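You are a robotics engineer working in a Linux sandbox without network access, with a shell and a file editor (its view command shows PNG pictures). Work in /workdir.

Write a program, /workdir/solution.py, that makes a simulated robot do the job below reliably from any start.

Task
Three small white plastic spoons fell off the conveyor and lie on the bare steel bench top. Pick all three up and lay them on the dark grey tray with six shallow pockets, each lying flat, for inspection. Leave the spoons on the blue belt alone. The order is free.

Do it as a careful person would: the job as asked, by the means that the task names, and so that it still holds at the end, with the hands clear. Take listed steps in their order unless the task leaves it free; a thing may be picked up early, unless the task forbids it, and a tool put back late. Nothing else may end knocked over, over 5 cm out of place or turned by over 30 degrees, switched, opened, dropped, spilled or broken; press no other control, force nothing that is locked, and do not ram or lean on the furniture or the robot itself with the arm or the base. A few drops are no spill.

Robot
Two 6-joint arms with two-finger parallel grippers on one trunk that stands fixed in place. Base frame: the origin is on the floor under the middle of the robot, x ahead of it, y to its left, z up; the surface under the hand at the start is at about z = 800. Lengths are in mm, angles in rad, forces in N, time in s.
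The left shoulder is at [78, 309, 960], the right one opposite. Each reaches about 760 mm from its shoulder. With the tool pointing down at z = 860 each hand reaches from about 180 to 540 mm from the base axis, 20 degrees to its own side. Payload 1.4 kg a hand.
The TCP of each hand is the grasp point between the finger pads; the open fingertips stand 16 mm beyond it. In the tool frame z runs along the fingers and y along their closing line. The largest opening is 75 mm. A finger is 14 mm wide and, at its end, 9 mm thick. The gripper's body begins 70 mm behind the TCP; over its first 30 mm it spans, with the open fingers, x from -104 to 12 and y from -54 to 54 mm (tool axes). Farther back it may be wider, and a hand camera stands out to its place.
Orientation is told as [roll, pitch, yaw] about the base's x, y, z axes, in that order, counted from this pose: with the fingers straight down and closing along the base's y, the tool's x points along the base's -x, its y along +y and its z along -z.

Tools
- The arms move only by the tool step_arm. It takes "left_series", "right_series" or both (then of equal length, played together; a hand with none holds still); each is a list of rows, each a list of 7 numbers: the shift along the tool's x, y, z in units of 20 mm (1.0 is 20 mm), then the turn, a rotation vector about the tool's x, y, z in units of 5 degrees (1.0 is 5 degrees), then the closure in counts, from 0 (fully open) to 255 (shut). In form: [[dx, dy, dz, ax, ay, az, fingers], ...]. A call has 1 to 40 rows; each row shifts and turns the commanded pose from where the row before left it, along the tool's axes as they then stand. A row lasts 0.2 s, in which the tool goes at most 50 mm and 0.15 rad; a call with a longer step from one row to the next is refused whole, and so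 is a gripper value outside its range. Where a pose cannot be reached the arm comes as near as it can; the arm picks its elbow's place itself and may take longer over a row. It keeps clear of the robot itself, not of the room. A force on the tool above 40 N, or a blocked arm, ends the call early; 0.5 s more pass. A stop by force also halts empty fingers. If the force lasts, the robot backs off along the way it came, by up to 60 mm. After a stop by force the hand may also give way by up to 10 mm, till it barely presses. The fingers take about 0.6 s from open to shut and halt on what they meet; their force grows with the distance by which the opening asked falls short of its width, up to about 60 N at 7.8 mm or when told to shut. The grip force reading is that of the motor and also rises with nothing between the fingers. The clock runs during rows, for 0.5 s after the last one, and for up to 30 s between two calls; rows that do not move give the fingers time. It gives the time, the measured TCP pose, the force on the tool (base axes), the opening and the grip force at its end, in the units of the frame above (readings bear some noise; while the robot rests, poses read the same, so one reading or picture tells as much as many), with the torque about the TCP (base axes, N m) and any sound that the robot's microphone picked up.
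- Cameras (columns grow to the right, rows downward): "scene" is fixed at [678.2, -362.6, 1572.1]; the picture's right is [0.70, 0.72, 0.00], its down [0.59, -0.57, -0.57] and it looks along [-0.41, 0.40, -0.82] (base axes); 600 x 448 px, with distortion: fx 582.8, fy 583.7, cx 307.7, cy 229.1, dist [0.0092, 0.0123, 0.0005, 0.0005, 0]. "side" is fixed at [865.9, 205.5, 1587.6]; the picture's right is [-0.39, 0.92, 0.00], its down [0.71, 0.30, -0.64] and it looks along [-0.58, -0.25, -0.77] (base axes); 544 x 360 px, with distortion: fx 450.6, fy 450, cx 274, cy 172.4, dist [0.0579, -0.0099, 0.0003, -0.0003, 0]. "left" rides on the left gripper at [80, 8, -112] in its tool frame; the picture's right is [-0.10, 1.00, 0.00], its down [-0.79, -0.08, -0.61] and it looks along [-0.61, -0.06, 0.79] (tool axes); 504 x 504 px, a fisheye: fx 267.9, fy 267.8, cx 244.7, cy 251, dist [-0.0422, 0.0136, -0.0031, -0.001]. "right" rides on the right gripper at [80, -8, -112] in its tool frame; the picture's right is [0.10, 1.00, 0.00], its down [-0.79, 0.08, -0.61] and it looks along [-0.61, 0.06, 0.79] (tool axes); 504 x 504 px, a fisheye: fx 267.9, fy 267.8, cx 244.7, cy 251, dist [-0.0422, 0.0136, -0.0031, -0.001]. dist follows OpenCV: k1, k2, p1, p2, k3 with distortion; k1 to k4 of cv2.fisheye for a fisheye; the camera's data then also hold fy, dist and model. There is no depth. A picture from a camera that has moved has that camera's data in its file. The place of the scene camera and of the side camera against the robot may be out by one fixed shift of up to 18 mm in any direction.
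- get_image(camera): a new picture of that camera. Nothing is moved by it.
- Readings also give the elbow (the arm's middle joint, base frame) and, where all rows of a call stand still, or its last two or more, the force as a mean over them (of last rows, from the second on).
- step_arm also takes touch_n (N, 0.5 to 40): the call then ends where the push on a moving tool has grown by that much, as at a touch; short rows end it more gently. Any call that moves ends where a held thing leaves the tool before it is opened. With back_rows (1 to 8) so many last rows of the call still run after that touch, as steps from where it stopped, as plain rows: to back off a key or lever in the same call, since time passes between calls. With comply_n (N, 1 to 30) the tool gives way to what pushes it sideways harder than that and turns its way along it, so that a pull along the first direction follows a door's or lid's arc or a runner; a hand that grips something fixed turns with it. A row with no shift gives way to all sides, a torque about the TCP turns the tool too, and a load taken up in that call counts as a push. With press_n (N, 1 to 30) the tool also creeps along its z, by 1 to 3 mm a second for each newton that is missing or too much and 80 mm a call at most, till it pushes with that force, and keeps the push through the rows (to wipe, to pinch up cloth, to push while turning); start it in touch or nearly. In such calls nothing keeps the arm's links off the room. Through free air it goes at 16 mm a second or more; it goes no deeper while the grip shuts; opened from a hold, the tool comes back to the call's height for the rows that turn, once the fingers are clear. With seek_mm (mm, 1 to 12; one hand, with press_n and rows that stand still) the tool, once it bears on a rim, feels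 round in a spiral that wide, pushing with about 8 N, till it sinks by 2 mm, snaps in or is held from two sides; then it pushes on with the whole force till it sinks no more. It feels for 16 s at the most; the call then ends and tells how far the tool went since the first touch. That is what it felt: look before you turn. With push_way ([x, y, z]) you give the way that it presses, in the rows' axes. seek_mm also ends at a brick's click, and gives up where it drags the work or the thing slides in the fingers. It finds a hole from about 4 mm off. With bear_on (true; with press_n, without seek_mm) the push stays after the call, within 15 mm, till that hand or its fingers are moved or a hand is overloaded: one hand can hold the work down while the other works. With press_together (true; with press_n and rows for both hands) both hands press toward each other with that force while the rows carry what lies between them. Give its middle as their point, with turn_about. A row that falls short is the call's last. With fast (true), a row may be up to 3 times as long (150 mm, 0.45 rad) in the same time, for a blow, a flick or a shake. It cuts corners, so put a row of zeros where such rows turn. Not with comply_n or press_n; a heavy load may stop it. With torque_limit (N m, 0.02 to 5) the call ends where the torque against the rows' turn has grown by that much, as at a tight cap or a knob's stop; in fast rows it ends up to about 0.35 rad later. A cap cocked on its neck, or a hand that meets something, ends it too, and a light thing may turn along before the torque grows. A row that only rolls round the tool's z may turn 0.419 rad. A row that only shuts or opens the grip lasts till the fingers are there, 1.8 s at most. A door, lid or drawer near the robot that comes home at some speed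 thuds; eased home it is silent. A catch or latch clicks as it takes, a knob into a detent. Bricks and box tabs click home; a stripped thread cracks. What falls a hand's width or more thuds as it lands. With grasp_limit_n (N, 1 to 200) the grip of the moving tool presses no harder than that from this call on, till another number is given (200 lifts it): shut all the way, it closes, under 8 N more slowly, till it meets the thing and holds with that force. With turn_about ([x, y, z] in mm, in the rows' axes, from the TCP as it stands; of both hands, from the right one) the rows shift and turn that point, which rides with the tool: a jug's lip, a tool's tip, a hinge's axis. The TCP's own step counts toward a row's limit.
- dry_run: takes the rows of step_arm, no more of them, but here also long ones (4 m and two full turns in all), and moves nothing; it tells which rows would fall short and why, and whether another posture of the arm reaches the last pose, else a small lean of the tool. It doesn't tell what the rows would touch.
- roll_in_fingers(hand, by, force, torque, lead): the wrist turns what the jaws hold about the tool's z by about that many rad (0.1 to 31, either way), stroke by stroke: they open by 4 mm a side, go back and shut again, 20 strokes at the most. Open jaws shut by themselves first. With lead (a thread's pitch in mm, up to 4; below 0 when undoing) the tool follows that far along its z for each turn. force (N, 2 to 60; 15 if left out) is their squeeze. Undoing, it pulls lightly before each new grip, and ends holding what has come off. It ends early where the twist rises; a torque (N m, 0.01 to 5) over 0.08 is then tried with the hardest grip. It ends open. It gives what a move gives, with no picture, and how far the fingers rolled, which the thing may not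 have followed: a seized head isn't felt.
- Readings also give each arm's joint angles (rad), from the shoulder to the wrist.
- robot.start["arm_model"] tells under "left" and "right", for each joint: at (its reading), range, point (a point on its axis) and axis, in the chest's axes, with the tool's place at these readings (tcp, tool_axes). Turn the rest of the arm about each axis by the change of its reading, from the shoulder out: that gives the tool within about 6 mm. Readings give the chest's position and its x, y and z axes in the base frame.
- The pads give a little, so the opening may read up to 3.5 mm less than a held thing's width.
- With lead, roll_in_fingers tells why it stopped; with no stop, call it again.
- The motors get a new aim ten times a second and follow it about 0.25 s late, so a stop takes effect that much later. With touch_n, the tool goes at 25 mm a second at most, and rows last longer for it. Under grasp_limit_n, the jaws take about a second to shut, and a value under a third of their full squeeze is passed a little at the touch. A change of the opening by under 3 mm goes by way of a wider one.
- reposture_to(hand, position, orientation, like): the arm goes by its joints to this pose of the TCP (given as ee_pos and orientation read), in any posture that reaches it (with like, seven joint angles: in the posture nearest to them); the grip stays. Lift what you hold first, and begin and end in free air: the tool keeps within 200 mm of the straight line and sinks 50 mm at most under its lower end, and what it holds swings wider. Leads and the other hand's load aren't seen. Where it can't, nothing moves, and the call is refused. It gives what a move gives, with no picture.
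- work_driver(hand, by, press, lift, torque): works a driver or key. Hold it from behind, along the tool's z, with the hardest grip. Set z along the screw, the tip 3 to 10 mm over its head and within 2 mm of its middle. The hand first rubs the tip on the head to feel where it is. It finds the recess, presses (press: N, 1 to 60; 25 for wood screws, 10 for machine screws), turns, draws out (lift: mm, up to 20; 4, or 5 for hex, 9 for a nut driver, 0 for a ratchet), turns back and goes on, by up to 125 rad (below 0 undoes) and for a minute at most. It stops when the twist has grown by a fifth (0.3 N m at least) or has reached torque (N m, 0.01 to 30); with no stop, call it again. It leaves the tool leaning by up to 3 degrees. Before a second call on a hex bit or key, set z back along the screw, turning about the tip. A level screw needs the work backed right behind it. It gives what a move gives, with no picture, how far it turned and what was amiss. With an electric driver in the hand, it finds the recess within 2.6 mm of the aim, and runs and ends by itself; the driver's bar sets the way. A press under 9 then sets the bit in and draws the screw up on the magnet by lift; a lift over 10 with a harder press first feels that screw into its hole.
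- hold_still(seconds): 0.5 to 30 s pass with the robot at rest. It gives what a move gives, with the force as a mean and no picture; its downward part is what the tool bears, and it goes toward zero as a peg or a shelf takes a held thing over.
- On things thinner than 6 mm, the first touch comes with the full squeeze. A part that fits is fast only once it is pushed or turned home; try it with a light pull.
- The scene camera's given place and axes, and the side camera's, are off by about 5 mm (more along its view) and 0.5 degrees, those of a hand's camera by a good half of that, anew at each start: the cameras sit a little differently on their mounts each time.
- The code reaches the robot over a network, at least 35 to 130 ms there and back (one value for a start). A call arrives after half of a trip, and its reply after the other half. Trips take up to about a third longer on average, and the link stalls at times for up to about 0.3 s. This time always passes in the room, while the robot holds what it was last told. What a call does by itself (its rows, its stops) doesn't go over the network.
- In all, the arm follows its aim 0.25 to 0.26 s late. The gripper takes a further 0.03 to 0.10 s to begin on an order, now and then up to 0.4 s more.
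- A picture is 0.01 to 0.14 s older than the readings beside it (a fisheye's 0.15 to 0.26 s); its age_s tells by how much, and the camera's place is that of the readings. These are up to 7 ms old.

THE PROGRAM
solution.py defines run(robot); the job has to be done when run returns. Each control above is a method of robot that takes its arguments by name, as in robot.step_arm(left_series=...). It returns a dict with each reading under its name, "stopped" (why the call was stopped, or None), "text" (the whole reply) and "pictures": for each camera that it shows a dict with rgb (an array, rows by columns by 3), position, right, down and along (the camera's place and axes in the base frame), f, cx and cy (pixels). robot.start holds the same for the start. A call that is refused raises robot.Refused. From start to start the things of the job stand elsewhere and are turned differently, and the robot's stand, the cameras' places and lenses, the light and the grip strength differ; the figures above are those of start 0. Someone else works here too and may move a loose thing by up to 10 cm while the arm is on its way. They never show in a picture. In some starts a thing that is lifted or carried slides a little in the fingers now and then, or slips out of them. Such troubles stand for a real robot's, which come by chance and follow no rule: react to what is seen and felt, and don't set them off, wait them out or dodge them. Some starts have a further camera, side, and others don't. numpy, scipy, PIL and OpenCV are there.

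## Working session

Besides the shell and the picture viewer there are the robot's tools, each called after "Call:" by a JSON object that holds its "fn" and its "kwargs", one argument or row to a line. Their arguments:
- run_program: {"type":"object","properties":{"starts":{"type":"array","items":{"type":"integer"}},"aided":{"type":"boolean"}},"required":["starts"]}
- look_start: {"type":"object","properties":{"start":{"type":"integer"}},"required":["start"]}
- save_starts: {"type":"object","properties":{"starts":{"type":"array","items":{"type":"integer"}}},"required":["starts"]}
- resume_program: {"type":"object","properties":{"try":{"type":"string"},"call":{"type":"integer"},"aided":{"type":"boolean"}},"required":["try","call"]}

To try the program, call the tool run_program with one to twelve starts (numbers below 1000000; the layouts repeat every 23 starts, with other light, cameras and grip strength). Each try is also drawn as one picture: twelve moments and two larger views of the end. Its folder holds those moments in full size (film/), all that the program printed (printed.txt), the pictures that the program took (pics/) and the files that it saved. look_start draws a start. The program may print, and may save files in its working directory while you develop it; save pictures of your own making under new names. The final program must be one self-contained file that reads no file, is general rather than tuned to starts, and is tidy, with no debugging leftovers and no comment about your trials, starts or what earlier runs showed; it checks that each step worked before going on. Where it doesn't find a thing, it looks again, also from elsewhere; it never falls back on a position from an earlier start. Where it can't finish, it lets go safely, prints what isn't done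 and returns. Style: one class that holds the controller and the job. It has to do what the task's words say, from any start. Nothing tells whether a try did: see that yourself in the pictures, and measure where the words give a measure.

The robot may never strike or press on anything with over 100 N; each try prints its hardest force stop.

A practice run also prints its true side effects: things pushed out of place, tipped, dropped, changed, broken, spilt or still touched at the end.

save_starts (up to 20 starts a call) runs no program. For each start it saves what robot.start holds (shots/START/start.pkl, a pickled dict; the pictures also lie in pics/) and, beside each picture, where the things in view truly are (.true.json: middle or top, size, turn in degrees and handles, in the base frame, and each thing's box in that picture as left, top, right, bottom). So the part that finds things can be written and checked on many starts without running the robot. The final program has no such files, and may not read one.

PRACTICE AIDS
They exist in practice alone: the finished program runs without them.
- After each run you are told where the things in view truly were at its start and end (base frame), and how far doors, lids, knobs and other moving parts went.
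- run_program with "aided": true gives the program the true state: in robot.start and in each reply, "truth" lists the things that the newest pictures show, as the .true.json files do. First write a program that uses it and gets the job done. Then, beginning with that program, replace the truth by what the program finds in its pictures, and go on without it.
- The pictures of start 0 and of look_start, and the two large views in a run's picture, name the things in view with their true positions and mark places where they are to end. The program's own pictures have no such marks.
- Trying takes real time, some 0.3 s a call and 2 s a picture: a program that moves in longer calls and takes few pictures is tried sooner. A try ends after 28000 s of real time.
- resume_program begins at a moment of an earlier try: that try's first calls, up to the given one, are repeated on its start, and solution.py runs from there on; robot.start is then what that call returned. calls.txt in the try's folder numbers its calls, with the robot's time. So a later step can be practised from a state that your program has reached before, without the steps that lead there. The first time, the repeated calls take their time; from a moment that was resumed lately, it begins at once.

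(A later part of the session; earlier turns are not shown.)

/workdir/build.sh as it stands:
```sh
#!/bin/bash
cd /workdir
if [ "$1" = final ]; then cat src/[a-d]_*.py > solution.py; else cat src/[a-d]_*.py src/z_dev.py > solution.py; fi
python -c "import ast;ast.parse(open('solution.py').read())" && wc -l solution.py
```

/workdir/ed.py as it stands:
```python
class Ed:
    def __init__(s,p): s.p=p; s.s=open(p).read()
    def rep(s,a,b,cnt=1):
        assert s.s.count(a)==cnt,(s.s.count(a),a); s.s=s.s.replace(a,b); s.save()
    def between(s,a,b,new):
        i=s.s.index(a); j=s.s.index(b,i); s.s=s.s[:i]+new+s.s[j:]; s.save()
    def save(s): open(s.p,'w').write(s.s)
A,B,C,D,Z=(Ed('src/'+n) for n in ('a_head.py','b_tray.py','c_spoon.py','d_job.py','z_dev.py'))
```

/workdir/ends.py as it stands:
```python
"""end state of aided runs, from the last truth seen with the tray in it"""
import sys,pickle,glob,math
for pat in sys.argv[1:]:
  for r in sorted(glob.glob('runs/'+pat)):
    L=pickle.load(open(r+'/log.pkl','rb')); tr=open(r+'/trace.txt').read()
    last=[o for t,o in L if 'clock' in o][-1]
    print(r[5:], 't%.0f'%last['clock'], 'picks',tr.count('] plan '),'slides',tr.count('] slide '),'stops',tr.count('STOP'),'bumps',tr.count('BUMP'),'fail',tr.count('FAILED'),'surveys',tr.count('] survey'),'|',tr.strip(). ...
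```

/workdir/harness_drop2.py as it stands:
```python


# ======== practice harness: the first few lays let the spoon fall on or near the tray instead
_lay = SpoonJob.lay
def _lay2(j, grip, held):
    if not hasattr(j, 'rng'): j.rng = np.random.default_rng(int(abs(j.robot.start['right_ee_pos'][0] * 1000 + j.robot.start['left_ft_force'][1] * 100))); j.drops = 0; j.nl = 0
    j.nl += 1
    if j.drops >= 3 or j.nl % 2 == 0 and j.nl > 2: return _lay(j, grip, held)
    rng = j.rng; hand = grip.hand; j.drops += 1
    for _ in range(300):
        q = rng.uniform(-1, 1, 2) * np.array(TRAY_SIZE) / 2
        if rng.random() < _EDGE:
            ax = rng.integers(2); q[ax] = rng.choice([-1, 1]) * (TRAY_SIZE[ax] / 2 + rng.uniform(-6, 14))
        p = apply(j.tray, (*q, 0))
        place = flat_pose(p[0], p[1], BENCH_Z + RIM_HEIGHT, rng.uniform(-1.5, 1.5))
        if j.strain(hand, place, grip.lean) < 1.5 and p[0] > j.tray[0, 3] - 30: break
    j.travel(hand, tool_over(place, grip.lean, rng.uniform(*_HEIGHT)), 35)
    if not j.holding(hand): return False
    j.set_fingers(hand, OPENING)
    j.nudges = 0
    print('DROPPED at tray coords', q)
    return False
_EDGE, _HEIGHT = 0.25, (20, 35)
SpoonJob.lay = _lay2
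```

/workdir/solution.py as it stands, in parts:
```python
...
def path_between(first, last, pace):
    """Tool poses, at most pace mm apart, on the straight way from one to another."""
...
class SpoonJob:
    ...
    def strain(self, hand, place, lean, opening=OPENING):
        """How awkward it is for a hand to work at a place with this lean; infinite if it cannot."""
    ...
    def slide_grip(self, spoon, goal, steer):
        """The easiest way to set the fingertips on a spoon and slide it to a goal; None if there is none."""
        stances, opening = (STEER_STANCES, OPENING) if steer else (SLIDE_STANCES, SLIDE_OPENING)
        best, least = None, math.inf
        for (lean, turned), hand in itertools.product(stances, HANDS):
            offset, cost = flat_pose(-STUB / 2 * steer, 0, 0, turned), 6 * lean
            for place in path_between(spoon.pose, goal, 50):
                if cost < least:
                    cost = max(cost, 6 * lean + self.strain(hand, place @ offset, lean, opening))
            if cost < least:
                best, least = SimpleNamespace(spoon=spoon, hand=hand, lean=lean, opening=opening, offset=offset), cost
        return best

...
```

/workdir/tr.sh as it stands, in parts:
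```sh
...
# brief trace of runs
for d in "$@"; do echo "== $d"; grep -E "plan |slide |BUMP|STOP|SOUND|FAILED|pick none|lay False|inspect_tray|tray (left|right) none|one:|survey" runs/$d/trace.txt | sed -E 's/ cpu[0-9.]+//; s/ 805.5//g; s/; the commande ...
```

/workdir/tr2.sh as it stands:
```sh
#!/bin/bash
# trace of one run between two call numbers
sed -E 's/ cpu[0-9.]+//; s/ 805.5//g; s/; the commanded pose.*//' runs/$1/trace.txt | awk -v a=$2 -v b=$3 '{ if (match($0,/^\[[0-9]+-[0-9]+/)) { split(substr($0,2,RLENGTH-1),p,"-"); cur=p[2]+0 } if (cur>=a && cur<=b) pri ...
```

```bash
cd /workdir; python ends.py '033_*'; for s in 0 1; do echo == $s; grep -nE 'DROPPED|plan|slide|pick|lay |set_fingers|PRESS|inspect' runs/033_start$s/trace.txt | sed -E 's/ cpu[0-9.]+//; s/ 805.5//g' | cut -c1-170; done
```

```text
033_start0 t686 picks 2 slides 0 stops 1 bumps 0 fail 0 surveys 5 | Not done: 2 of 3 spoons lie on the tray, 2 of them flat in a
033_start1 t928 picks 2 slides 0 stops 1 bumps 0 fail 0 surveys 2 | Not done: 2 of 3 spoons lie on the tray, 2 of them flat in a
033_start2 t666 picks 3 slides 0 stops 0 bumps 2 fail 0 surveys 1 | Done: all three spoons lie flat in pockets of the tray.
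033_start3 t660 picks 3 slides 0 stops 0 bumps 4 fail 1 surveys 1 | Done: all three spoons lie flat in pockets of the tray.
033_start4 t647 picks 3 slides 6 stops 0 bumps 0 fail 0 surveys 1 | Not done: 3 of 3 spoons lie on the tray, 2 of them flat in a
033_start5 t578 picks 3 slides 0 stops 0 bumps 0 fail 0 surveys 1 | Done: all three spoons lie flat in pockets of the tray.
== 0
23:[40-43 t83] inspect_tray True laid  | (557.9 152.7 -22)0.41/0 (409.8 -153.6 14)0.59/0 (389.6 -261.6 162)0.57/0
29:[59-61 t109] set_fingers right 0 -> 24.8 f 14.3 at (409.4 -154.2 817.5 15)
31:[64-65 t116] set_fingers right 40.0 -> 39.7 f 0.0 at (394.5 -387.6 866.2 -17)
33:DROPPED lean 0 (557.9 152.7 -22)0.41/0 (389.6 -261.6 162)0.57/0
39:[84-86 t147] set_fingers right 0 -> 25.1 f 15.7 at (389.2 -264.0 819.3 -18)
40:[89-90 t153] set_fingers right 40.0 -> 39.6 f 0.0 at (387.2 -206.0 867.6 -18)
42:DROPPED lean -0.3 (557.9 152.7 -22)0.41/0 (430.0 -240.0 168)0.59/0F
43:[94-94 t158] plan right (430.0 -240.0 168) turned 180 lean 0 open 40 cost 0.32 STUB
49:[111-112 t194] set_fingers right 0 -> 12.9 f 15.7 at (453.0 -245.8 817.0 -11)
50:[94-112 t194] pick [23.6  0.   8.8]
59:[130-131 t219] set_fingers right 40.0 -> 39.9 f 0.1 at (404.9 -36.7 831.3 102)
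60:[112-131 t219] lay True
62:[131-136 t226] inspect_tray True laid [2]F | (557.9 152.7 -22)0.41/0
64:[141-141 t238] plan left (557.3 150.7 -22) turned 0 lean 14 open 40 cost 0.97
70:[159-161 t275] set_fingers left 0 -> 24.7 f 13.8 at (559.2 151.5 822.5 -21)
71:[141-161 t275] pick [ 7.3 -0.  12. ]
77:[169-170 t287] set_fingers left 40.0 -> 39.6 f 0.1 at (402.3 3.2 836.6 -85)
78:[161-170 t287] lay True
80:[170-174 t292] inspect_tray True laid [2]F [5] | 
97:[212-215 t378] inspect_tray True laid [2]F [5] | 
112:[251-255 t459] inspect_tray True laid [2]F [5] | 
136:[295-298 t564] inspect_tray True laid [2]F [5] | (607.5 400.9 -180)0.34/0F
159:[339-342 t678] inspect_tray True laid [2]F [5] | (589.4 412.6 -26)0.30/1
== 1
25:[43-46 t89] inspect_tray True laid  | (303.9 40.2 -76)0.76/0 (288.7 -181.9 162)0.69/0 (397.9 -183.3 152)0.78/0
31:[66-68 t124] set_fingers left 0 -> 24.8 f 13.5 at (299.4 36.3 818.8 -76)
32:[72-73 t134] set_fingers left 40.0 -> 39.7 f 0.1 at (388.5 265.9 866.7 17)
34:DROPPED lean -0.3 (288.7 -181.9 162)0.69/0 (397.9 -183.3 152)0.78/0 (582.5 414.8 -52)0.32/0
40:DROPPED lean -0.5 (288.5 -182.7 162)0.72/0 (397.9 -183.3 152)0.78/0 (582.5 414.8 -52)0.32/0
46:[110-112 t209] set_fingers right 0 -> 25.0 f 11.0 at (285.6 -186.7 818.4 -18)
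47:[116-117 t218] set_fingers right 40.0 -> 39.9 f 0.2 at (389.8 -326.5 868.1 -17)
49:DROPPED lean -0.5 (397.9 -183.3 152)0.78/0 (582.5 414.8 -52)0.32/0 (431.4 -302.2 -164)0.73/0
55:[135-137 t253] set_fingers right 0 -> 25.0 f 13.1 at (396.5 -184.0 818.7 -29)
57:[140-141 t260] set_fingers right 40.0 -> 40.1 f 0.1 at (389.1 -114.5 875.3 -17)
59:DROPPED lean -0.3 (582.5 414.8 -52)0.32/0 (431.4 -302.2 -164)0.73/0 (418.7 -132.5 128)0.67/0
65:[161-163 t300] set_fingers right 0 -> 24.7 f 15.2 at (429.6 -300.1 816.7 17)
66:[166-167 t307] set_fingers right 40.0 -> 40.0 f 0.1 at (389.9 -266.9 866.7 -17)
68:DROPPED lean 0 (582.5 414.8 -52)0.32/0 (418.7 -132.5 128)0.67/0 (492.0 -307.3 -38)0.73/0
71:DROPPED lean -0.5 (582.5 414.8 -52)0.32/0 (492.3 -308.0 -39)0.73/0 (370.9 -110.6 128)0.67/0
77:[199-201 t378] set_fingers right 0 -> 25.0 f 13.9 at (488.6 -305.5 817.8 -40)
78:[204-205 t385] set_fingers right 40.0 -> 39.9 f 0.1 at (387.3 -233.4 870.9 -17)
80:DROPPED lean 0.5 (582.5 414.8 -52)0.32/0 (370.9 -110.6 128)0.67/0 (421.3 -249.8 -13)0.76/0
86:DROPPED lean -0.5 (582.5 414.8 -52)0.32/0 (368.2 -108.0 814.8 128)0.68/0 (421.3 -249.8 -13)0.76/0
92:DROPPED lean -0.5 (582.5 414.8 -52)0.32/0 (370.0 -109.0 128)0.65/0 (421.3 -249.8 -13)0.76/0
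93:[247-247 t465] plan right (421.3 -249.8 -13) turned -0 lean 14 open 40 cost 0.99
99:[263-265 t503] set_fingers right 0 -> 25.0 f 13.6 at (422.7 -249.6 818.0 -12)
100:[247-265 t503] pick [ 4.8  0.  10.9]
112:[292-293 t534] set_fingers right 40.0 -> 40.0 f 0.1 at (425.0 45.2 835.8 -7)
113:[265-293 t534] lay True
115:[293-298 t540] inspect_tray True laid [5] | (582.5 414.8 -52)0.32/0 (370.0 -109.0 128)0.65/0
116:[298-298 t540] plan left (370.0 -109.0 128) turned 180 lean 14 open 40 cost 0.74
122:[317-319 t578] set_fingers left 0 -> 25.0 f 14.4 at (373.0 -111.6 819.7 -51)
123:[298-319 t578] pick [ 4.5 -0.  10.9]
129:[328-329 t591] set_fingers left 40.0 -> 39.9 f 0.1 at (492.3 118.7 835.3 -9)
130:[319-329 t591] lay True
132:[329-334 t596] inspect_tray True laid [0] [5] | (582.5 414.8 -52)0.32/0
179:[461-464 t893] inspect_tray True laid [5] [0] | (647.1 363.5 126)0.31/0
```

```bash
cd /workdir; for s in 4; do echo == $s; grep -nE 'DROPPED|plan|slide|pick|lay |set_fingers|PRESS|inspect|touch' runs/033_start$s/trace.txt | sed -E 's/ cpu[0-9.]+//; s/ 805.5//g' | cut -c1-190; done; for s in 2 3; do grep -nE 'BUMP|FAILED|DROPPED' runs/033_start$s/trace.txt | cut -c1-150; done
```

```text
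== 4
25:[40-43 t90] inspect_tray True laid  | (236.1 75.5 174)0.71/0 (503.4 443.3 21)0.31/0 (387.0 -174.1 179)0.73/0 (348.7 -318.3 173)0.65/0 (177.3 -105.2 175)0.32/0 (519.0 -183.1 -90)0.36/0F (5
28:DROPPED lean -0.5 (503.4 443.3 21)0.31/0 (387.0 -174.1 179)0.73/0 (348.7 -318.3 173)0.65/0 (177.3 -105.2 175)0.32/0 (519.0 -183.1 -90)0.36/0F (519.1 -153.7 90)0.35/0F (230.1 4.0 17)0.31/0
32:[59-66 t138] touch_down h 0.9 [ 0.2 -0.6 -1.1] [-0.4  1.8 -0.1] deg F [3.7, 0.1, 0.7]
34:[68-70 t143] set_fingers right 0 -> 24.7 f 12.1 at (387.7 -173.6 817.0 1)
35:[73-74 t149] set_fingers right 40.0 -> 39.8 f 0.1 at (390.2 -235.6 867.6 -17)
37:DROPPED lean 0 (503.4 443.3 21)0.31/0 (349.8 -319.7 173)0.75/0 (177.3 -105.2 175)0.32/0 (519.0 -183.1 -90)0.36/0F (519.1 -153.7 90)0.35/0F (230.1 4.0 17)0.31/0 (310.9 81.8 174)0.64/0 (481
41:[85-91 t178] touch_down h 4.7 [-0.3  0.1 -5. ] [0.  2.  0.1] deg F [4.4, -0.2, 5.2]
43:[93-95 t183] set_fingers right 0 -> 25.1 f 8.7 at (348.4 -320.1 818.3 -6)
44:[98-99 t189] set_fingers right 40.0 -> 39.7 f 0.1 at (357.4 -235.9 866.9 -17)
46:DROPPED lean -0.3 (503.4 443.3 21)0.31/0 (177.3 -105.2 175)0.32/0 (519.0 -183.1 -90)0.36/0F (519.1 -153.7 90)0.35/0F (230.1 4.0 17)0.31/0 (310.9 81.8 174)0.64/0 (480.0 -327.1 -62)0.71/0 (
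50:[113-117 t229] touch_down h 10.5 [ -0.   -0.6 -10.7] [-2.1  0.4 -0.9] deg F [-2.2, -2.9, 3.1]
52:DROPPED lean -0.5 (503.4 443.3 21)0.31/0 (177.3 -105.2 175)0.32/0 (519.0 -183.1 -90)0.36/0F (519.1 -153.7 90)0.35/0F (242.3 -7.1 -1)0.31/0F (310.8 80.0 816.0 174)0.72/0 (480.0 -327.1 -62)
56:[134-139 t272] touch_down h 10.6 [ -0.7   0.6 -10.7] [-2.1  0.4 -1. ] deg F [-2.1, -3.3, 3.0]
58:DROPPED lean -0.5 (503.4 443.3 21)0.31/0 (177.3 -105.2 175)0.32/0 (519.0 -183.1 -90)0.36/0F (519.1 -153.7 90)0.35/0F (242.3 -7.1 -1)0.31/0F (309.4 81.2 816.1 174)0.66/0 (480.0 -327.1 -62)
62:[157-161 t314] touch_down h 10.6 [ -0.1  -0.2 -10.6] [-1.   0.4 -0.8] deg F [-2.1, 0.7, 3.3]
64:DROPPED lean -0.5 (503.4 443.3 21)0.31/0 (177.3 -105.2 175)0.32/0 (519.0 -183.1 -90)0.36/0F (519.1 -153.7 90)0.35/0F (242.3 -7.1 -1)0.31/0F (311.0 79.6 816.1 175)0.69/0 (480.0 -327.1 -62)
68:[174-178 t352] touch_down h 10.4 [ -0.9  -0.1 -10.6] [-1.   0.4 -0.4] deg F [-1.8, -2.1, 2.7]
70:DROPPED lean -0.5 (503.4 443.3 21)0.31/0 (177.3 -105.2 175)0.32/0 (519.0 -183.1 -90)0.36/0F (519.1 -153.7 90)0.35/0F (309.6 80.6 815.9 174)0.69/0 (480.0 -327.1 -62)0.71/0 (411.4 -254.0 16
74:[192-196 t390] touch_down h 10.2 [ -0.5  -0.2 -10.6] [-1.8  0.4 -0.6] deg F [-2.0, -1.0, 4.1]
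76:DROPPED lean -0.5 (503.4 443.3 21)0.31/0 (177.3 -105.2 175)0.32/0 (519.0 -183.1 -90)0.36/0F (519.1 -153.7 90)0.35/0F (311.2 79.7 815.7 174)0.69/0 (480.0 -327.1 -62)0.71/0 (411.4 -254.0 16
80:[211-215 t429] touch_down h 10.7 [  0.5  -0.5 -11. ] [-2.3  0.3 -0.9] deg F [-2.6, -2.4, 3.9]
82:DROPPED lean -0.5 (503.4 443.3 21)0.31/0 (177.3 -105.2 175)0.32/0 (519.0 -183.1 -90)0.36/0F (519.1 -153.7 90)0.35/0F (311.2 80.0 816.2 174)0.69/0 (480.0 -327.1 -62)0.71/0 (411.4 -254.0 16
83:[219-219 t437] plan right (480.0 -327.1 -62) turned 160 lean 0 open 40 cost 4.28
87:[227-233 t470] touch_down h 1.8 [ 0.4 -0.1 -2. ] [-0.2  1.4 -0.2] deg F [4.0, -0.1, 2.8]
89:[235-237 t475] set_fingers right 0 -> 25.3 f 7.8 at (476.7 -326.9 817.9 98)
90:[219-237 t475] pick [ 1.8 -0.  10.6]
96:[250-251 t492] set_fingers right 40.0 -> 39.9 f 0.1 at (306.9 -112.5 834.2 -2)
97:[237-251 t492] lay True
99:[251-256 t497] inspect_tray True laid [2] | (503.4 443.3 21)0.31/0 (177.3 -105.2 175)0.32/0 (519.0 -183.1 -90)0.36/0F (519.1 -153.7 90)0.35/0F (311.2 80.0 816.2 174)0.69/0 (411.4 -254.0 1
100:[256-256 t497] plan right (311.2 80.0 816.2 174) turned -160 lean 0 open 40 cost 2.13
104:[263-269 t521] touch_down h 3.1 [-0.1 -1.7 -3.4] [-0.2  0.1 -0.1] deg F [4.1, 4.9, 3.5]
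106:[271-273 t525] set_fingers right 0 -> 24.8 f 12.0 at (311.2 83.4 818.9 13)
107:[256-273 t525] pick [ 0.5 -0.  10.4]
113:[281-282 t536] set_fingers right 40.0 -> 39.9 f 0.1 at (311.5 -76.2 832.7 -9)
114:[273-282 t536] lay True
116:[282-287 t542] inspect_tray True laid [2] [1](-34.7 5.7 -0.5 19)ASKEW0.87 | (503.4 443.3 21)0.31/0 (177.3 -105.2 175)0.32/0 (519.0 -183.1 -90)0.36/0F (519.1 -153.7 90)0.35/0F (411.4 -254
117:[287-287 t542] slide_grip none
118:[287-287 t542] slide right (307.0 -81.1 814.4 -161) -> (303.6 -75.4 816.4 180)
120:[287-290 t551] inspect_tray True laid [1](-34.6 5.7 -0.5 19)ASKEW0.88 [2] | (503.4 443.3 21)0.31/0 (177.3 -105.2 175)0.32/0 (519.0 -183.1 -90)0.36/0F (519.1 -153.7 90)0.35/0F (411.4 -254
121:[290-290 t551] slide_grip none
122:[290-290 t551] slide right (306.8 -81.2 814.5 -161) -> (303.5 -75.5 816.5 180)
124:[290-293 t559] inspect_tray True laid [2] [1](-34.4 5.6 -0.5 20)ASKEW0.86 | (503.4 443.3 21)0.31/0 (177.3 -105.2 175)0.32/0 (519.0 -183.1 -90)0.36/0F (519.1 -153.7 90)0.35/0F (411.4 -254
125:[293-293 t559] slide_grip none
126:[293-293 t559] slide right (306.9 -81.1 814.4 -161) -> (303.7 -75.5 816.4 180)
128:[293-296 t568] inspect_tray True laid [2] [1](-34.5 5.8 -0.5 19)ASKEW0.86 | (503.4 443.3 21)0.31/0 (177.3 -105.2 175)0.32/0 (519.0 -183.1 -90)0.36/0F (519.1 -153.7 90)0.35/0F (411.4 -254
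129:[296-296 t568] slide_grip none
130:[296-296 t568] slide right (308.2 -82.0 814.5 -161) -> (305.0 -76.1 816.5 179)
132:[296-299 t576] inspect_tray True laid [2] [1](-34.6 5.7 -0.5 20)ASKEW0.86 | (503.4 443.3 21)0.31/0 (177.3 -105.2 175)0.32/0 (519.0 -183.1 -90)0.36/0F (519.1 -153.7 90)0.35/0F (411.4 -254
133:[299-299 t576] slide_grip none
134:[299-299 t576] slide right (307.7 -82.2 814.5 -161) -> (304.4 -76.4 816.5 179)
136:[299-302 t584] inspect_tray True laid [2] [1](-34.6 5.8 -0.5 20)ASKEW0.85 | (503.4 443.3 21)0.31/0 (177.3 -105.2 175)0.32/0 (519.0 -183.1 -90)0.36/0F (519.1 -153.7 90)0.35/0F (411.4 -254
137:[302-302 t584] slide_grip none
138:[302-302 t584] slide right (308.0 -81.7 814.7 -161) -> (304.7 -75.9 816.7 179)
140:[302-305 t592] inspect_tray True laid [2] [1](-34.5 5.7 -0.5 19)ASKEW0.89 | (503.4 443.3 21)0.31/0 (177.3 -105.2 175)0.32/0 (519.0 -183.1 -90)0.36/0F (519.1 -153.7 90)0.35/0F (411.4 -254
141:[305-305 t592] plan right (411.4 -254.0 167) turned 180 lean 0 open 40 cost 0.39
145:[313-321 t617] touch_down h 1.0 [-0.3  0.2 -1.2] [-0.1  2.2  0.2] deg F [1.0, -0.1, 2.4]
147:[323-325 t622] set_fingers right 0 -> 25.0 f 13.3 at (411.9 -257.0 817.1 -14)
148:[305-325 t622] pick [ 0.9 -0.  10.6]
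154:[335-336 t635] set_fingers right 40.0 -> 39.8 f 0.0 at (305.1 -35.4 833.0 -2)
155:[325-336 t635] lay True
157:[336-340 t640] inspect_tray True laid [2] [1](-34.6 5.6 -0.5 20)ASKEW0.88 [0] | (503.4 443.3 21)0.31/0 (177.3 -105.2 175)0.32/0 (519.0 -183.1 -90)0.36/0F (519.1 -153.7 90)0.35/0F
33:DROPPED lean 0 (487.4 -159.7 805.5 -72)0.81/0 (202.1 31.0 805.5 -164)0.34/0 (364.0 -208.2 805.5 -46)0.78/0 (429.1 248.4 805.5 17)0.69/0
42:DROPPED lean 0 (202.1 31.0 805.5 -164)0.34/0 (364.0 -208.2 805.5 -46)0.78/0 (429.1 248.4 805.5 17)0.69/0 (545.8 -139.6 805.5 105)0.37/0 (456.2 -389
51:DROPPED lean -0.5 (202.1 31.0 805.5 -164)0.34/0 (429.1 248.4 805.5 17)0.69/0 (545.8 -139.6 805.5 105)0.37/0 (456.2 -389.1 805.5 -47)0.62/0 (369.0 -
60:DROPPED lean 0 (202.1 31.0 805.5 -164)0.34/0 (545.8 -139.6 805.5 105)0.37/0 (456.2 -389.1 805.5 -47)0.62/0 (369.0 -114.6 805.5 153)0.47/0F (430.4 2
66:[181-181 t314 cpu0.0] bumped BUMP [2.8, -1.4, 9.2] [-0.27, -0.8, 0.0]
67:[181-181 t314 cpu0.0] bumped BUMP [2.8, -1.4, 9.2] [-0.27, -0.8, 0.0]
70:DROPPED lean 0 (202.1 31.0 805.5 -164)0.34/0 (545.8 -139.6 805.5 105)0.37/0 (455.9 -388.3 805.5 -47)0.69/0 (369.0 -114.6 805.5 153)0.47/0F (430.4 2
79:DROPPED lean 0 (202.1 31.0 805.5 -164)0.34/0 (545.8 -139.6 805.5 105)0.37/0 (369.4 -115.4 805.5 154)0.47/0F (430.4 249.6 805.5 16)0.70/0 (429.3 -25
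88:DROPPED lean 0 (202.1 31.0 805.5 -164)0.34/0 (545.8 -139.6 805.5 105)0.37/0 (369.4 -115.4 805.5 154)0.47/0F (429.3 -252.4 805.5 -17)0.74/0 (441.8 2
97:DROPPED lean 0 (202.1 31.0 805.5 -164)0.34/0 (545.8 -139.6 805.5 105)0.37/0 (369.4 -115.4 805.5 154)0.47/0F (441.8 253.0 805.5 24)0.66/0 (420.4 -25
106:DROPPED lean 0 (202.1 31.0 805.5 -164)0.34/0 (545.8 -139.6 805.5 105)0.37/0 (369.4 -115.4 805.5 154)0.47/0F (420.4 -253.6 805.5 -20)0.73/0 (431.4 
34:DROPPED lean -0.3 (606.3 265.9 805.5 -180)0.30/0F (319.0 -273.6 805.5 -106)0.64/0 (252.5 -319.9 805.5 0)0.56/0 (351.8 99.6 805.5 179)0.61/0F
38:[88-88 t158 cpu0.0] bumped BUMP [3.4, 6.6, 17.3] [0.31, 0.71, -0.27]
39:[88-88 t158 cpu0.0] bumped BUMP [3.4, 6.6, 17.3] [0.31, 0.71, -0.27]
40:[91-91 t161 cpu0.0] bumped BUMP [3.3, 10.2, 22.3] [-0.05, 0.8, -0.11]
41:[91-91 t161 cpu0.0] bumped BUMP [3.3, 10.2, 22.3] [-0.05, 0.8, -0.11]
47:DROPPED lean -0.5 (606.3 265.9 805.5 -180)0.30/0F (252.5 -319.9 805.5 0)0.56/0 (351.8 99.6 805.5 179)0.61/0F (429.4 -328.1 805.5 78)0.57/0
50:DROPPED lean -0.5 (606.3 265.9 805.5 -180)0.30/0F (351.8 99.6 805.5 179)0.61/0F (429.4 -328.1 805.5 78)0.57/0 (242.4 -385.3 805.5 -25)0.52/0
56:DROPPED lean -0.5 (606.3 265.9 805.5 -180)0.30/0F (351.8 99.6 805.5 179)0.61/0F (431.7 -328.5 805.5 78)0.65/0 (242.4 -385.3 805.5 -25)0.52/0
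62:DROPPED lean -0.5 (606.3 265.9 805.5 -180)0.30/0F (351.8 99.6 805.5 179)0.61/0F (431.8 -328.5 805.5 78)0.65/0 (242.4 -385.3 805.5 -25)0.52/0
68:DROPPED lean -0.5 (606.3 265.9 805.5 -180)0.30/0F (351.8 99.6 805.5 179)0.61/0F (431.9 -328.8 805.5 77)0.64/0 (242.4 -385.3 805.5 -25)0.52/0
74:DROPPED lean -0.5 (606.3 265.9 805.5 -180)0.30/0F (351.8 99.6 805.5 179)0.61/0F (431.8 -328.3 805.5 78)0.67/0 (242.4 -385.3 805.5 -25)0.52/0
84:DROPPED lean -0.5 (606.3 265.9 805.5 -180)0.30/0F (351.8 99.6 805.5 179)0.61/0F (242.4 -385.3 805.5 -25)0.52/0 (416.4 -243.6 805.5 -142)0.51/0F
96:DROPPED lean -0.5 (606.3 265.9 805.5 -180)0.30/0F (351.8 99.6 805.5 179)0.61/0F (242.6 -386.2 805.5 -24)0.62/0 (416.4 -243.6 805.5 -142)0.51/0F
135:[358-364 t598 cpu0.3] go FAILED left (374.4 -42.4 896.0 -1) [-7.9  8.   3.2] [ 2.   2.1 -0.2] deg
```

View /workdir/runs/033_start4/film.png

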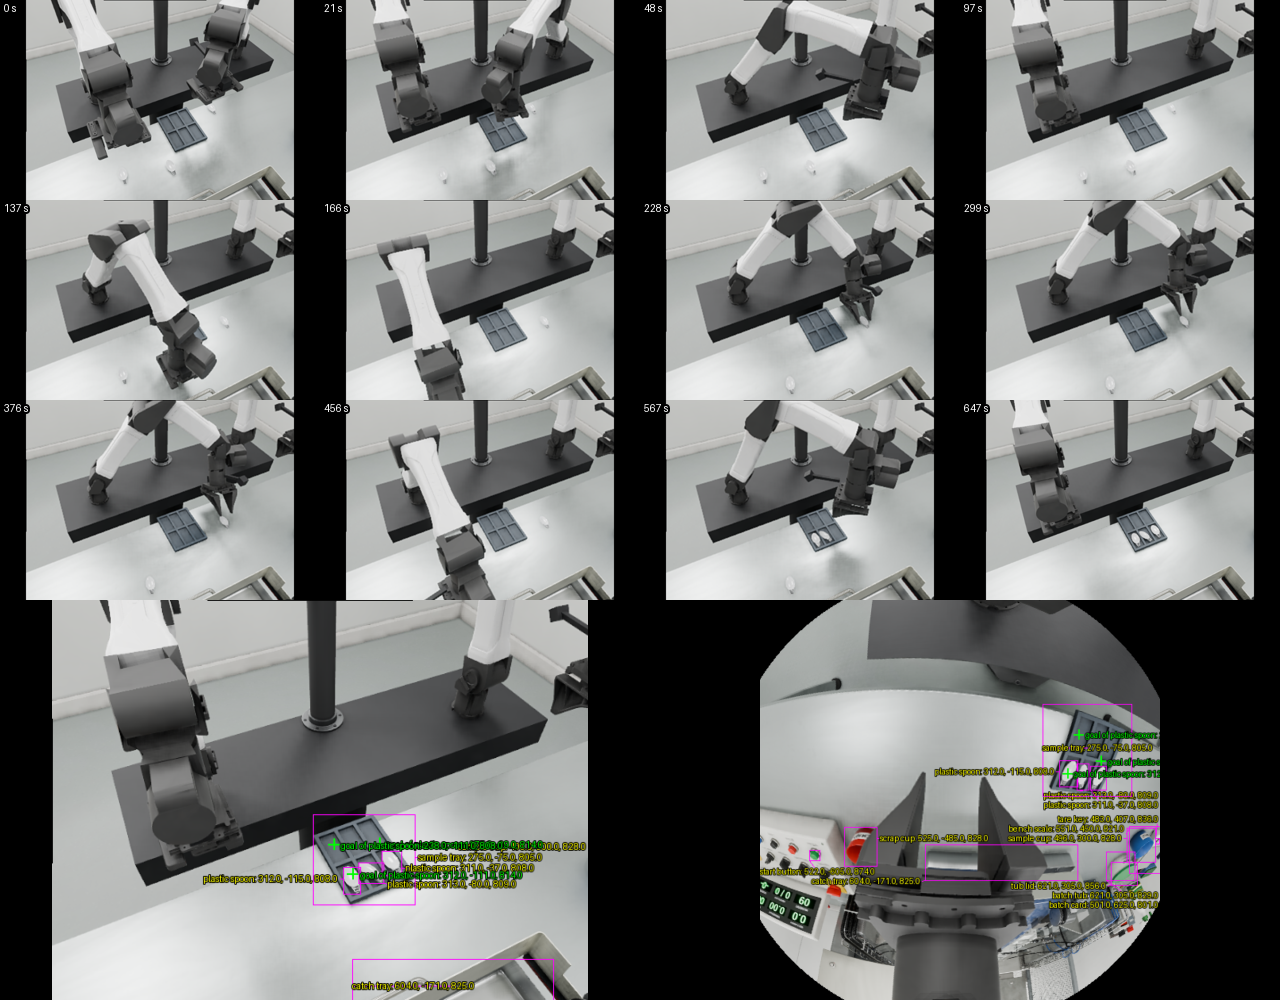

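```bash
cd /workdir; ./tr2.sh 033_start4 256 287; ls runs/033_start4/pics | tail -40 | head -30; cat show.py
```

```text
[256-256 t497] measure_tray right q0.94 n287 d232 (272.1 -75.1 811.1 180) tilt [0.  0.1]
[251-256 t497] inspect_tray True laid [2] | (503.4 443.3 21)0.31/0 (177.3 -105.2 175)0.32/0 (519.0 -183.1 -90)0.36/0F (519.1 -153.7 90)0.35/0F (311.2 
[256-256 t497] plan right (311.2 80.0 816.2 174) turned -160 lean 0 open 40 cost 2.13
[259-261 t515] settle [-0.2  0.2 -0.2] [0.4 0.2 0. ] deg F [-4.1, -4.1, 0.7]
     match 0.66 (312.2 81.4 173) moved (-0.7 -0.5 0.0 -2)
[263-269 t521] touch_down h 3.1 [-0.1 -1.7 -3.4] [-0.2  0.1 -0.1] deg F [4.1, 4.9, 3.5]
     match 0.70 (311.2 81.2 808.6 174) moved (1.0 0.4 0.0 1)
[271-273 t525] set_fingers right 0 -> 24.8 f 12.0 at (311.2 83.4 818.9 13)
[256-273 t525] pick [ 0.5 -0.  10.4]
     match 0.83 (298.0 -76.2 841.7 -172) moved (6.4 0.7 0.0 9)
[277-277 t530] measure_tray right q0.93 n237 d164 (273.4 -75.5 811.4 179) tilt [-0.1 -0.3]
[277-279 t533] settle [-0.3 -0.3  0.1] [-0.4  0.2 -0. ] deg F [0.3, 0.3, 2.3]
     match 0.89 (305.3 -75.5 822.5 179) moved (-0.4 0.1 -0.0 0)
[281-281 t534] measure_tray right q0.96 n240 d144 (273.6 -75.8 811.2 179) tilt [ 0.1 -0.3]
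[281-282 t536] set_fingers right 40.0 -> 39.9 f 0.1 at (311.5 -76.2 832.7 -9)
[273-282 t536] lay True
[287-287 t542] measure_tray right q0.93 n278 d232 (272.4 -75.2 810.9 180) tilt [-0.   0.2]
[282-287 t542] inspect_tray True laid [2] [1](-34.7 5.7 -0.5 19)ASKEW0.87 | (503.4 443.3 21)0.31/0 (177.3 -105.2 175)0.32/0 (519.0 -183.1 -90)0.36/0F 
[287-287 t542] slide_grip none
[287-287 t542] slide right (307.0 -81.1 814.4 -161) -> (303.6 -75.4 816.4 180)
282_right.json
282_right.png
288_right.json
288_right.png
292_right.json
292_right.png
296_right.json
296_right.png
304_right.json
304_right.png
310_right.json
310_right.png
314_right.json
314_right.png
321_right.json
321_right.png
324_right.json
324_right.png
327_right.json
327_right.png
331_right.json
331_right.png
334_right.json
334_right.png
337_right.json
337_right.png
340_right.json
340_right.png
345_right.json
345_right.png
exec(open('dev.py').read())
ims=[];cache={}
for a in sys.argv[1:]:
    r,ns=a.split(':'); V=logviews(glob.glob('runs/'+r)[0])
    for n in ns.split(','):
        k=min(V,key=lambda k:abs(k-int(n))); im=V[k].rgb[:400].copy(); cv2.putText(im,f'{r} {k}',(4,14),0,.5,(255,255,0)); ims.append(im)
sheet(ims,min(3,len(ims)),'v/a.png')
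```

```bash
cd /workdir; python - <<'E'
from ed import *
D.rep('''            for place in path_between(spoon.pose, goal, 50):
                if cost < least:
                    cost = max(cost, 6 * lean + self.strain(hand, place @ offset, lean, opening))
''','''            for place in path_between(spoon.pose @ offset, goal @ offset, 50):
                if cost < least:
                    cost = max(cost, 6 * lean + self.strain(hand, place, lean, opening))
''')
E
./build.sh && cat harness_drop2.py >> solution.py
```

```text
1346 solution.py
```

Call:
{"fn": "run_program", "kwargs": {
  "starts": [4,6,7,8,9,10],
  "aided": true
}}

```text
start 4: the program ran to its end; ended at 553 s after 330 calls; force stops 0; side effects: none; picture: runs/034_start4/film.png
truly, at the start (base frame, mm): plastic spoon middle [244.0, 74.0, 803.0], turned 175.0 degrees; sample tray middle [275.0, -75.0, 805.0], turned 179.0 degrees; plastic spoon middle [392.0, -174.0, 803.0], turned 179.0 degrees; plastic spoon middle [353.0, -318.0, 803.0], turned 174.0 degrees; scrap cup middle [525.0, -485.0, 828.0], turned -90.0 degrees; catch tray middle [604.0, -171.0, 825.0], turned -90.0 degrees; start button middle [522.0, -605.0, 874.0], slid to -0.0 (shut 0.0, open 4.0); measuring wheel middle [665.0, -6.0, 932.0], turned to -0.0 degrees (shut 0.0, open 360.0); scorched spoon middle [614.0, -506.0, 807.0], turned 86.0 degrees; sample cup middle [496.0, 300.0, 828.0], turned -90.0 degrees; inspection dish middle [645.0, -475.0, 808.0], turned -90.0 degrees; encoder arm middle [681.0, 31.0, 929.0], turned to -0.0 degrees (shut 0.0, open 100.0); speed dial middle [595.0, -605.0, 883.0], turned to 0.0 degrees (shut 0.0, open 120.0); plastic spoon middle [717.0, -159.0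, 903.0], turned -125.0 degrees; stop button middle [522.0, -675.0, 874.0], slid to -0.0 (shut 0.0, open 4.0)
truly, at the end (base frame, mm): plastic spoon middle [312.0, -117.0, 808.0], turned 176.0 degrees; sample tray middle [277.0, -77.0, 805.0], turned 178.0 degrees; plastic spoon middle [317.0, -42.0, 808.0], turned -169.0 degrees; plastic spoon middle [313.0, -77.0, 808.0], turned -178.0 degrees; tare key middle [483.0, 407.0, 836.0], slid to -0.0 (shut 0.0, open 2.0); sample cup middle [496.0, 300.0, 828.0], turned -90.0 degrees; scrap cup middle [525.0, -485.0, 828.0], turned -90.0 degrees; bench scale middle [551.0, 450.0, 821.0], turned -90.0 degrees; tub lid middle [621.0, 305.0, 856.0], turned -90.0 degrees; batch tub middle [621.0, 305.0, 829.0], turned -90.0 degrees; start button middle [522.0, -605.0, 874.0], slid to -0.0 (shut 0.0, open 4.0); batch card middle [501.0, 625.0, 801.0], turned -86.0 degrees; catch tray middle [604.0, -171.0, 825.0], turned -90.0 degrees; scorched spoon middle [614.0, -506.0, 807.0], turned 86.0 degrees
truly, parts that move: start button slides from 0 (shut) to 4 (open) mm: -0 at the start, -0 to -0 on the way, -0 at the end; measuring wheel turns from 0 (shut) to 360 (open) degrees: -0 at the start, -0 to -0 on the way, -0 at the end; encoder arm turns from 0 (shut) to 100 (open) degrees: -0 at the start, -0 to -0 on the way, -0 at the end; speed dial turns from 0 (shut) to 120 (open) degrees: 0 at the start, 0 to 0 on the way, 0 at the end; stop button slides from 0 (shut) to 4 (open) mm: -0 at the start, -0 to -0 on the way, -0 at the end; tare key slides from 0 (shut) to 2 (open) mm: -0 at the start, -0 to -0 on the way, -0 at the end; pressure knob turns from 0 (shut) to 180 (open) degrees: 180 at the start, 180 to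 180 on the way, 180 at the end
Done: all three spoons lie flat in pockets of the tray.

start 6: the program ran to its end; ended at 757 s after 338 calls; force stops 0; side effects: sample tray tipped; spoon on the floor; sample tray was pushed out of place; sample tray is still touched; spoon was dropped, not set down; sample tray was dropped, not set down; picture: runs/034_start6/film.png
truly, at the start (base frame, mm): plastic spoon middle [382.0, 164.0, 803.0], turned -175.0 degrees; sample tray middle [305.0, 14.0, 805.0], turned 89.0 degrees; plastic spoon middle [493.0, -77.0, 803.0], turned -93.0 degrees; plastic spoon middle [421.0, -160.0, 803.0], turned 141.0 degrees; tare key middle [536.0, 457.0, 836.0], slid to -0.0 (shut 0.0, open 2.0); sample cup middle [549.0, 350.0, 828.0], turned -90.0 degrees; bench scale middle [604.0, 500.0, 821.0], turned -90.0 degrees; catch tray middle [654.0, -121.0, 825.0], turned -90.0 degrees; batch card middle [554.0, 675.0, 801.0], turned -86.0 degrees; scrap cup middle [575.0, -435.0, 828.0], turned -90.0 degrees; measuring wheel middle [715.0, 44.0, 932.0], turned to -0.0 degrees (shut 0.0, open 360.0); tub lid middle [674.0, 355.0, 856.0], turned -90.0 degrees
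truly, at the end (base frame, mm): plastic spoon middle [382.0, 164.0, 803.0], turned -175.0 degrees; sample tray middle [25.0, -171.0, 99.0], turned -4.0 degrees; plastic spoon middle [549.0, 752.0, 3.0], turned 175.0 degrees; plastic spoon middle [31.0, 179.0, 49.0], turned -10.0 degrees; sample cup middle [549.0, 350.0, 828.0], turned -90.0 degrees; tare key middle [536.0, 457.0, 836.0], slid to -0.0 (shut 0.0, open 2.0); scrap cup middle [575.0, -435.0, 828.0], turned -90.0 degrees; start button middle [572.0, -555.0, 874.0], slid to -0.0 (shut 0.0, open 4.0); bench scale middle [604.0, 500.0, 821.0], turned -90.0 degrees; tub lid middle [674.0, 355.0, 856.0], turned -90.0 degrees
truly, parts that move: tare key slides from 0 (shut) to 2 (open) mm: -0 at the start, -0 to -0 on the way, -0 at the end; measuring wheel turns from 0 (shut) to 360 (open) degrees: -0 at the start, -0 to -0 on the way, -0 at the end; start button slides from 0 (shut) to 4 (open) mm: -0 at the start, -0 to -0 on the way, -0 at the end; encoder arm turns from 0 (shut) to 100 (open) degrees: -0 at the start, -0 to -0 on the way, -0 at the end; speed dial turns from 0 (shut) to 120 (open) degrees: 0 at the start, 0 to 0 on the way, 0 at the end; stop button slides from 0 (shut) to 4 (open) mm: -0 at the start, -0 to -0 on the way, -0 at the end
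Not done: the tray could not be checked.

start 7: the program ran to its end; ended at 673 s after 366 calls; force stops 0; side effects: none; picture: runs/034_start7/film.png
truly, at the start (base frame, mm): plastic spoon middle [383.0, 197.0, 803.0], turned -5.0 degrees; sample tray middle [416.0, -67.0, 805.0], turned -13.0 degrees; plastic spoon middle [481.0, -236.0, 803.0], turned -109.0 degrees; plastic spoon middle [279.0, -71.0, 803.0], turned -65.0 degrees; sample cup middle [491.0, 300.0, 828.0], turned -90.0 degrees; catch tray middle [654.0, -171.0, 825.0], turned -90.0 degrees; tare key middle [478.0, 407.0, 836.0], slid to -0.0 (shut 0.0, open 2.0); tub lid middle [616.0, 305.0, 856.0], turned -90.0 degrees; measuring wheel middle [715.0, -6.0, 932.0], turned to -0.0 degrees (shut 0.0, open 360.0)
truly, at the end (base frame, mm): plastic spoon middle [452.0, -44.0, 808.0], turned -7.0 degrees; sample tray middle [409.0, -75.0, 805.0], turned -8.0 degrees; plastic spoon middle [380.0, -35.0, 808.0], turned -3.0 degrees; plastic spoon middle [374.0, -71.0, 808.0], turned 173.0 degrees; tare key middle [478.0, 407.0, 836.0], slid to -0.0 (shut 0.0, open 2.0); sample cup middle [511.0, 313.0, 828.0], turned -93.0 degrees; bench scale middle [546.0, 450.0, 821.0], turned -90.0 degrees; tub lid middle [616.0, 305.0, 856.0], turned -90.0 degrees; batch tub middle [616.0, 305.0, 829.0], turned -90.0 degrees; batch card middle [496.0, 625.0, 801.0], turned -86.0 degrees; start button middle [572.0, -605.0, 874.0], slid to -0.0 (shut 0.0, open 4.0)
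truly, parts that move: tare key slides from 0 (shut) to 2 (open) mm: -0 at the start, -0 to -0 on the way, -0 at the end; measuring wheel turns from 0 (shut) to 360 (open) degrees: -0 at the start, -0 to -0 on the way, -0 at the end; start button slides from 0 (shut) to 4 (open) mm: -0 at the start, -0 to -0 on the way, -0 at the end; encoder arm turns from 0 (shut) to 100 (open) degrees: -0 at the start, -0 to -0 on the way, -0 at the end
Done: all three spoons lie flat in pockets of the tray.

start 8: the program ran to its end; ended at 765 s after 409 calls; force stops 0; side effects: none; picture: runs/034_start8/film.png
truly, at the start (base frame, mm): plastic spoon middle [414.0, 90.0, 803.0], turned -123.0 degrees; sample tray middle [269.0, 64.0, 805.0], turned 77.0 degrees; plastic spoon middle [470.0, -67.0, 803.0], turned 92.0 degrees; plastic spoon middle [341.0, -268.0, 803.0], turned 109.0 degrees; tare key middle [484.0, 457.0, 836.0], slid to -0.0 (shut 0.0, open 2.0); sample cup middle [497.0, 350.0, 828.0], turned -90.0 degrees; bench scale middle [552.0, 500.0, 821.0], turned -90.0 degrees; catch tray middle [604.0, -121.0, 825.0], turned -90.0 degrees; batch card middle [502.0, 675.0, 801.0], turned -86.0 degrees; tub lid middle [622.0, 355.0, 856.0], turned -90.0 degrees; batch tub middle [622.0, 355.0, 829.0], turned -90.0 degrees; scrap cup middle [525.0, -435.0, 828.0], turned -90.0 degrees; measuring wheel middle [665.0, 44.0, 932.0], turned to -0.0 degrees (shut 0.0, open 360.0); plastic spoon middle [717.0, -109.0, 903.0], turned -125.0 degrees; encoder arm middle [681.0, 81.0, 929.0], turned to -0.0 degrees (shut 0.0, open 100.0); pre-inked stamp middle [612.0, 700.0, 838.0], turned -90.0 degrees
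truly, at the end (base frame, mm): plastic spoon middle [227.0, 97.0, 808.0], turned -104.0 degrees; sample tray middle [258.0, 50.0, 805.0], turned 80.0 degrees; plastic spoon middle [513.0, -46.0, 803.0], turned -65.0 degrees; plastic spoon middle [263.0, 88.0, 808.0], turned 85.0 degrees; sample cup middle [497.0, 350.0, 828.0], turned -90.0 degrees; tare key middle [484.0, 457.0, 836.0], slid to -0.0 (shut 0.0, open 2.0); scrap cup middle [525.0, -435.0, 828.0], turned -90.0 degrees; start button middle [522.0, -555.0, 874.0], slid to -0.0 (shut 0.0, open 4.0); bench scale middle [552.0, 500.0, 821.0], turned -90.0 degrees; tub lid middle [622.0, 355.0, 856.0], turned -90.0 degrees; batch tub middle [622.0, 355.0, 829.0], turned -90.0 degrees; stop button middle [522.0, -625.0, 874.0], slid to -0.0 (shut 0.0, open 4.0); speed dial middle [595.0, -555.0, 883.0], turned to 0.0 degrees (shut 0.0, open 120.0); scorched spoon middle [614.0, -456.0, 807.0], turned 86.0 degrees; inspection dish middle [645.0, -425.0, 808.0], turned -90.0 degrees
truly, parts that move: tare key slides from 0 (shut) to 2 (open) mm: -0 at the start, -0 to -0 on the way, -0 at the end; measuring wheel turns from 0 (shut) to 360 (open) degrees: -0 at the start, -0 to -0 on the way, -0 at the end; encoder arm turns from 0 (shut) to 100 (open) degrees: -0 at the start, -0 to -0 on the way, -0 at the end; start button slides from 0 (shut) to 4 (open) mm: -0 at the start, -0 to -0 on the way, -0 at the end; stop button slides from 0 (shut) to 4 (open) mm: -0 at the start, -0 to -0 on the way, -0 at the end; speed dial turns from 0 (shut) to 120 (open) degrees: 0 at the start, 0 to 0 on the way, 0 at the end; pressure knob turns from 0 (shut) to 180 (open) degrees: 180 at the start, 180 to 180 on the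 way, 180 at the end; air shut-off valve turns from 0 (shut) to 90 (open) degrees: 90 at the start, 90 to 90 on the way, 90 at the end
Not done: 2 of 3 spoons lie on the tray, 2 of them flat in a pocket.

start 9: the program ran to its end; ended at 508 s after 284 calls; force stops 0; side effects: none; picture: runs/034_start9/film.png
truly, at the start (base frame, mm): plastic spoon middle [400.0, 232.0, 803.0], turned 168.0 degrees; sample tray middle [377.0, -71.0, 805.0], turned 88.0 degrees; plastic spoon middle [455.0, -257.0, 803.0], turned -62.0 degrees; plastic spoon middle [391.0, -315.0, 803.0], turned -61.0 degrees; scrap cup middle [625.0, -485.0, 828.0], turned -90.0 degrees; catch tray middle [704.0, -171.0, 825.0], turned -90.0 degrees; sample cup middle [591.0, 300.0, 828.0], turned -90.0 degrees
truly, at the end (base frame, mm): plastic spoon middle [416.0, -32.0, 808.0], turned -90.0 degrees; sample tray middle [377.0, -71.0, 805.0], turned 88.0 degrees; plastic spoon middle [339.0, -33.0, 808.0], turned 87.0 degrees; plastic spoon middle [413.0, -110.0, 808.0], turned -89.0 degrees; tare key middle [578.0, 407.0, 836.0], slid to -0.0 (shut 0.0, open 2.0); sample cup middle [591.0, 300.0, 828.0], turned -90.0 degrees; scrap cup middle [625.0, -485.0, 828.0], turned -90.0 degrees; bench scale middle [646.0, 450.0, 821.0], turned -90.0 degrees
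truly, parts that move: tare key slides from 0 (shut) to 2 (open) mm: -0 at the start, -0 to -0 on the way, -0 at the end; encoder arm turns from 0 (shut) to 100 (open) degrees: -0 at the start, -0 to -0 on the way, -0 at the end; measuring wheel turns from 0 (shut) to 360 (open) degrees: -0 at the start, -0 to -0 on the way, -0 at the end; start button slides from 0 (shut) to 4 (open) mm: -0 at the start, -0 to -0 on the way, -0 at the end; speed dial turns from 0 (shut) to 120 (open) degrees: 0 at the start, 0 to 0 on the way, 0 at the end; stop button slides from 0 (shut) to 4 (open) mm: -0 at the start, -0 to -0 on the way, -0 at the end
Done: all three spoons lie flat in pockets of the tray.

start 10: the program ran to its end; ended at 422 s after 249 calls; force stops 0; side effects: none; picture: runs/034_start10/film.png
truly, at the start (base frame, mm): plastic spoon middle [422.0, 236.0, 803.0], turned 69.0 degrees; sample tray middle [363.0, 57.0, 805.0], turned 172.0 degrees; plastic spoon middle [358.0, -78.0, 803.0], turned 90.0 degrees; plastic spoon middle [343.0, -238.0, 803.0], turned 87.0 degrees; tare key middle [499.0, 457.0, 836.0], slid to -0.0 (shut 0.0, open 2.0); sample cup middle [512.0, 350.0, 828.0], turned -90.0 degrees; bench scale middle [567.0, 500.0, 821.0], turned -90.0 degrees; catch tray middle [654.0, -121.0, 825.0], turned -90.0 degrees; batch card middle [517.0, 675.0, 801.0], turned -86.0 degrees; measuring wheel middle [715.0, 44.0, 932.0], turned to -0.0 degrees (shut 0.0, open 360.0); tub lid middle [637.0, 355.0, 856.0], turned -90.0 degrees; batch tub middle [637.0, 355.0, 829.0], turned -90.0 degrees; scrap cup middle [575.0, -435.0, 828.0], turned -90.0 degrees
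truly, at the end (base frame, mm): plastic spoon middle [398.0, 51.0, 808.0], turned -20.0 degrees; sample tray middle [363.0, 57.0, 805.0], turned 172.0 degrees; plastic spoon middle [404.0, 91.0, 808.0], turned 177.0 degrees; plastic spoon middle [395.0, 14.0, 808.0], turned -10.0 degrees; sample cup middle [512.0, 350.0, 828.0], turned -90.0 degrees; tare key middle [499.0, 457.0, 836.0], slid to -0.0 (shut 0.0, open 2.0); scrap cup middle [575.0, -435.0, 828.0], turned -90.0 degrees; bench scale middle [567.0, 500.0, 821.0], turned -90.0 degrees; start button middle [572.0, -555.0, 874.0], slid to -0.0 (shut 0.0, open 4.0); tub lid middle [637.0, 355.0, 856.0], turned -90.0 degrees; batch tub middle [637.0, 355.0, 829.0], turned -90.0 degrees
truly, parts that move: tare key slides from 0 (shut) to 2 (open) mm: -0 at the start, -0 to -0 on the way, -0 at the end; measuring wheel turns from 0 (shut) to 360 (open) degrees: -0 at the start, -0 to -0 on the way, -0 at the end; start button slides from 0 (shut) to 4 (open) mm: -0 at the start, -0 to -0 on the way, -0 at the end; encoder arm turns from 0 (shut) to 100 (open) degrees: -0 at the start, -0 to -0 on the way, -0 at the end; speed dial turns from 0 (shut) to 120 (open) degrees: 0 at the start, 0 to 0 on the way, 0 at the end; stop button slides from 0 (shut) to 4 (open) mm: -0 at the start, -0 to -0 on the way, -0 at the end
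Done: all three spoons lie flat in pockets of the tray.
```

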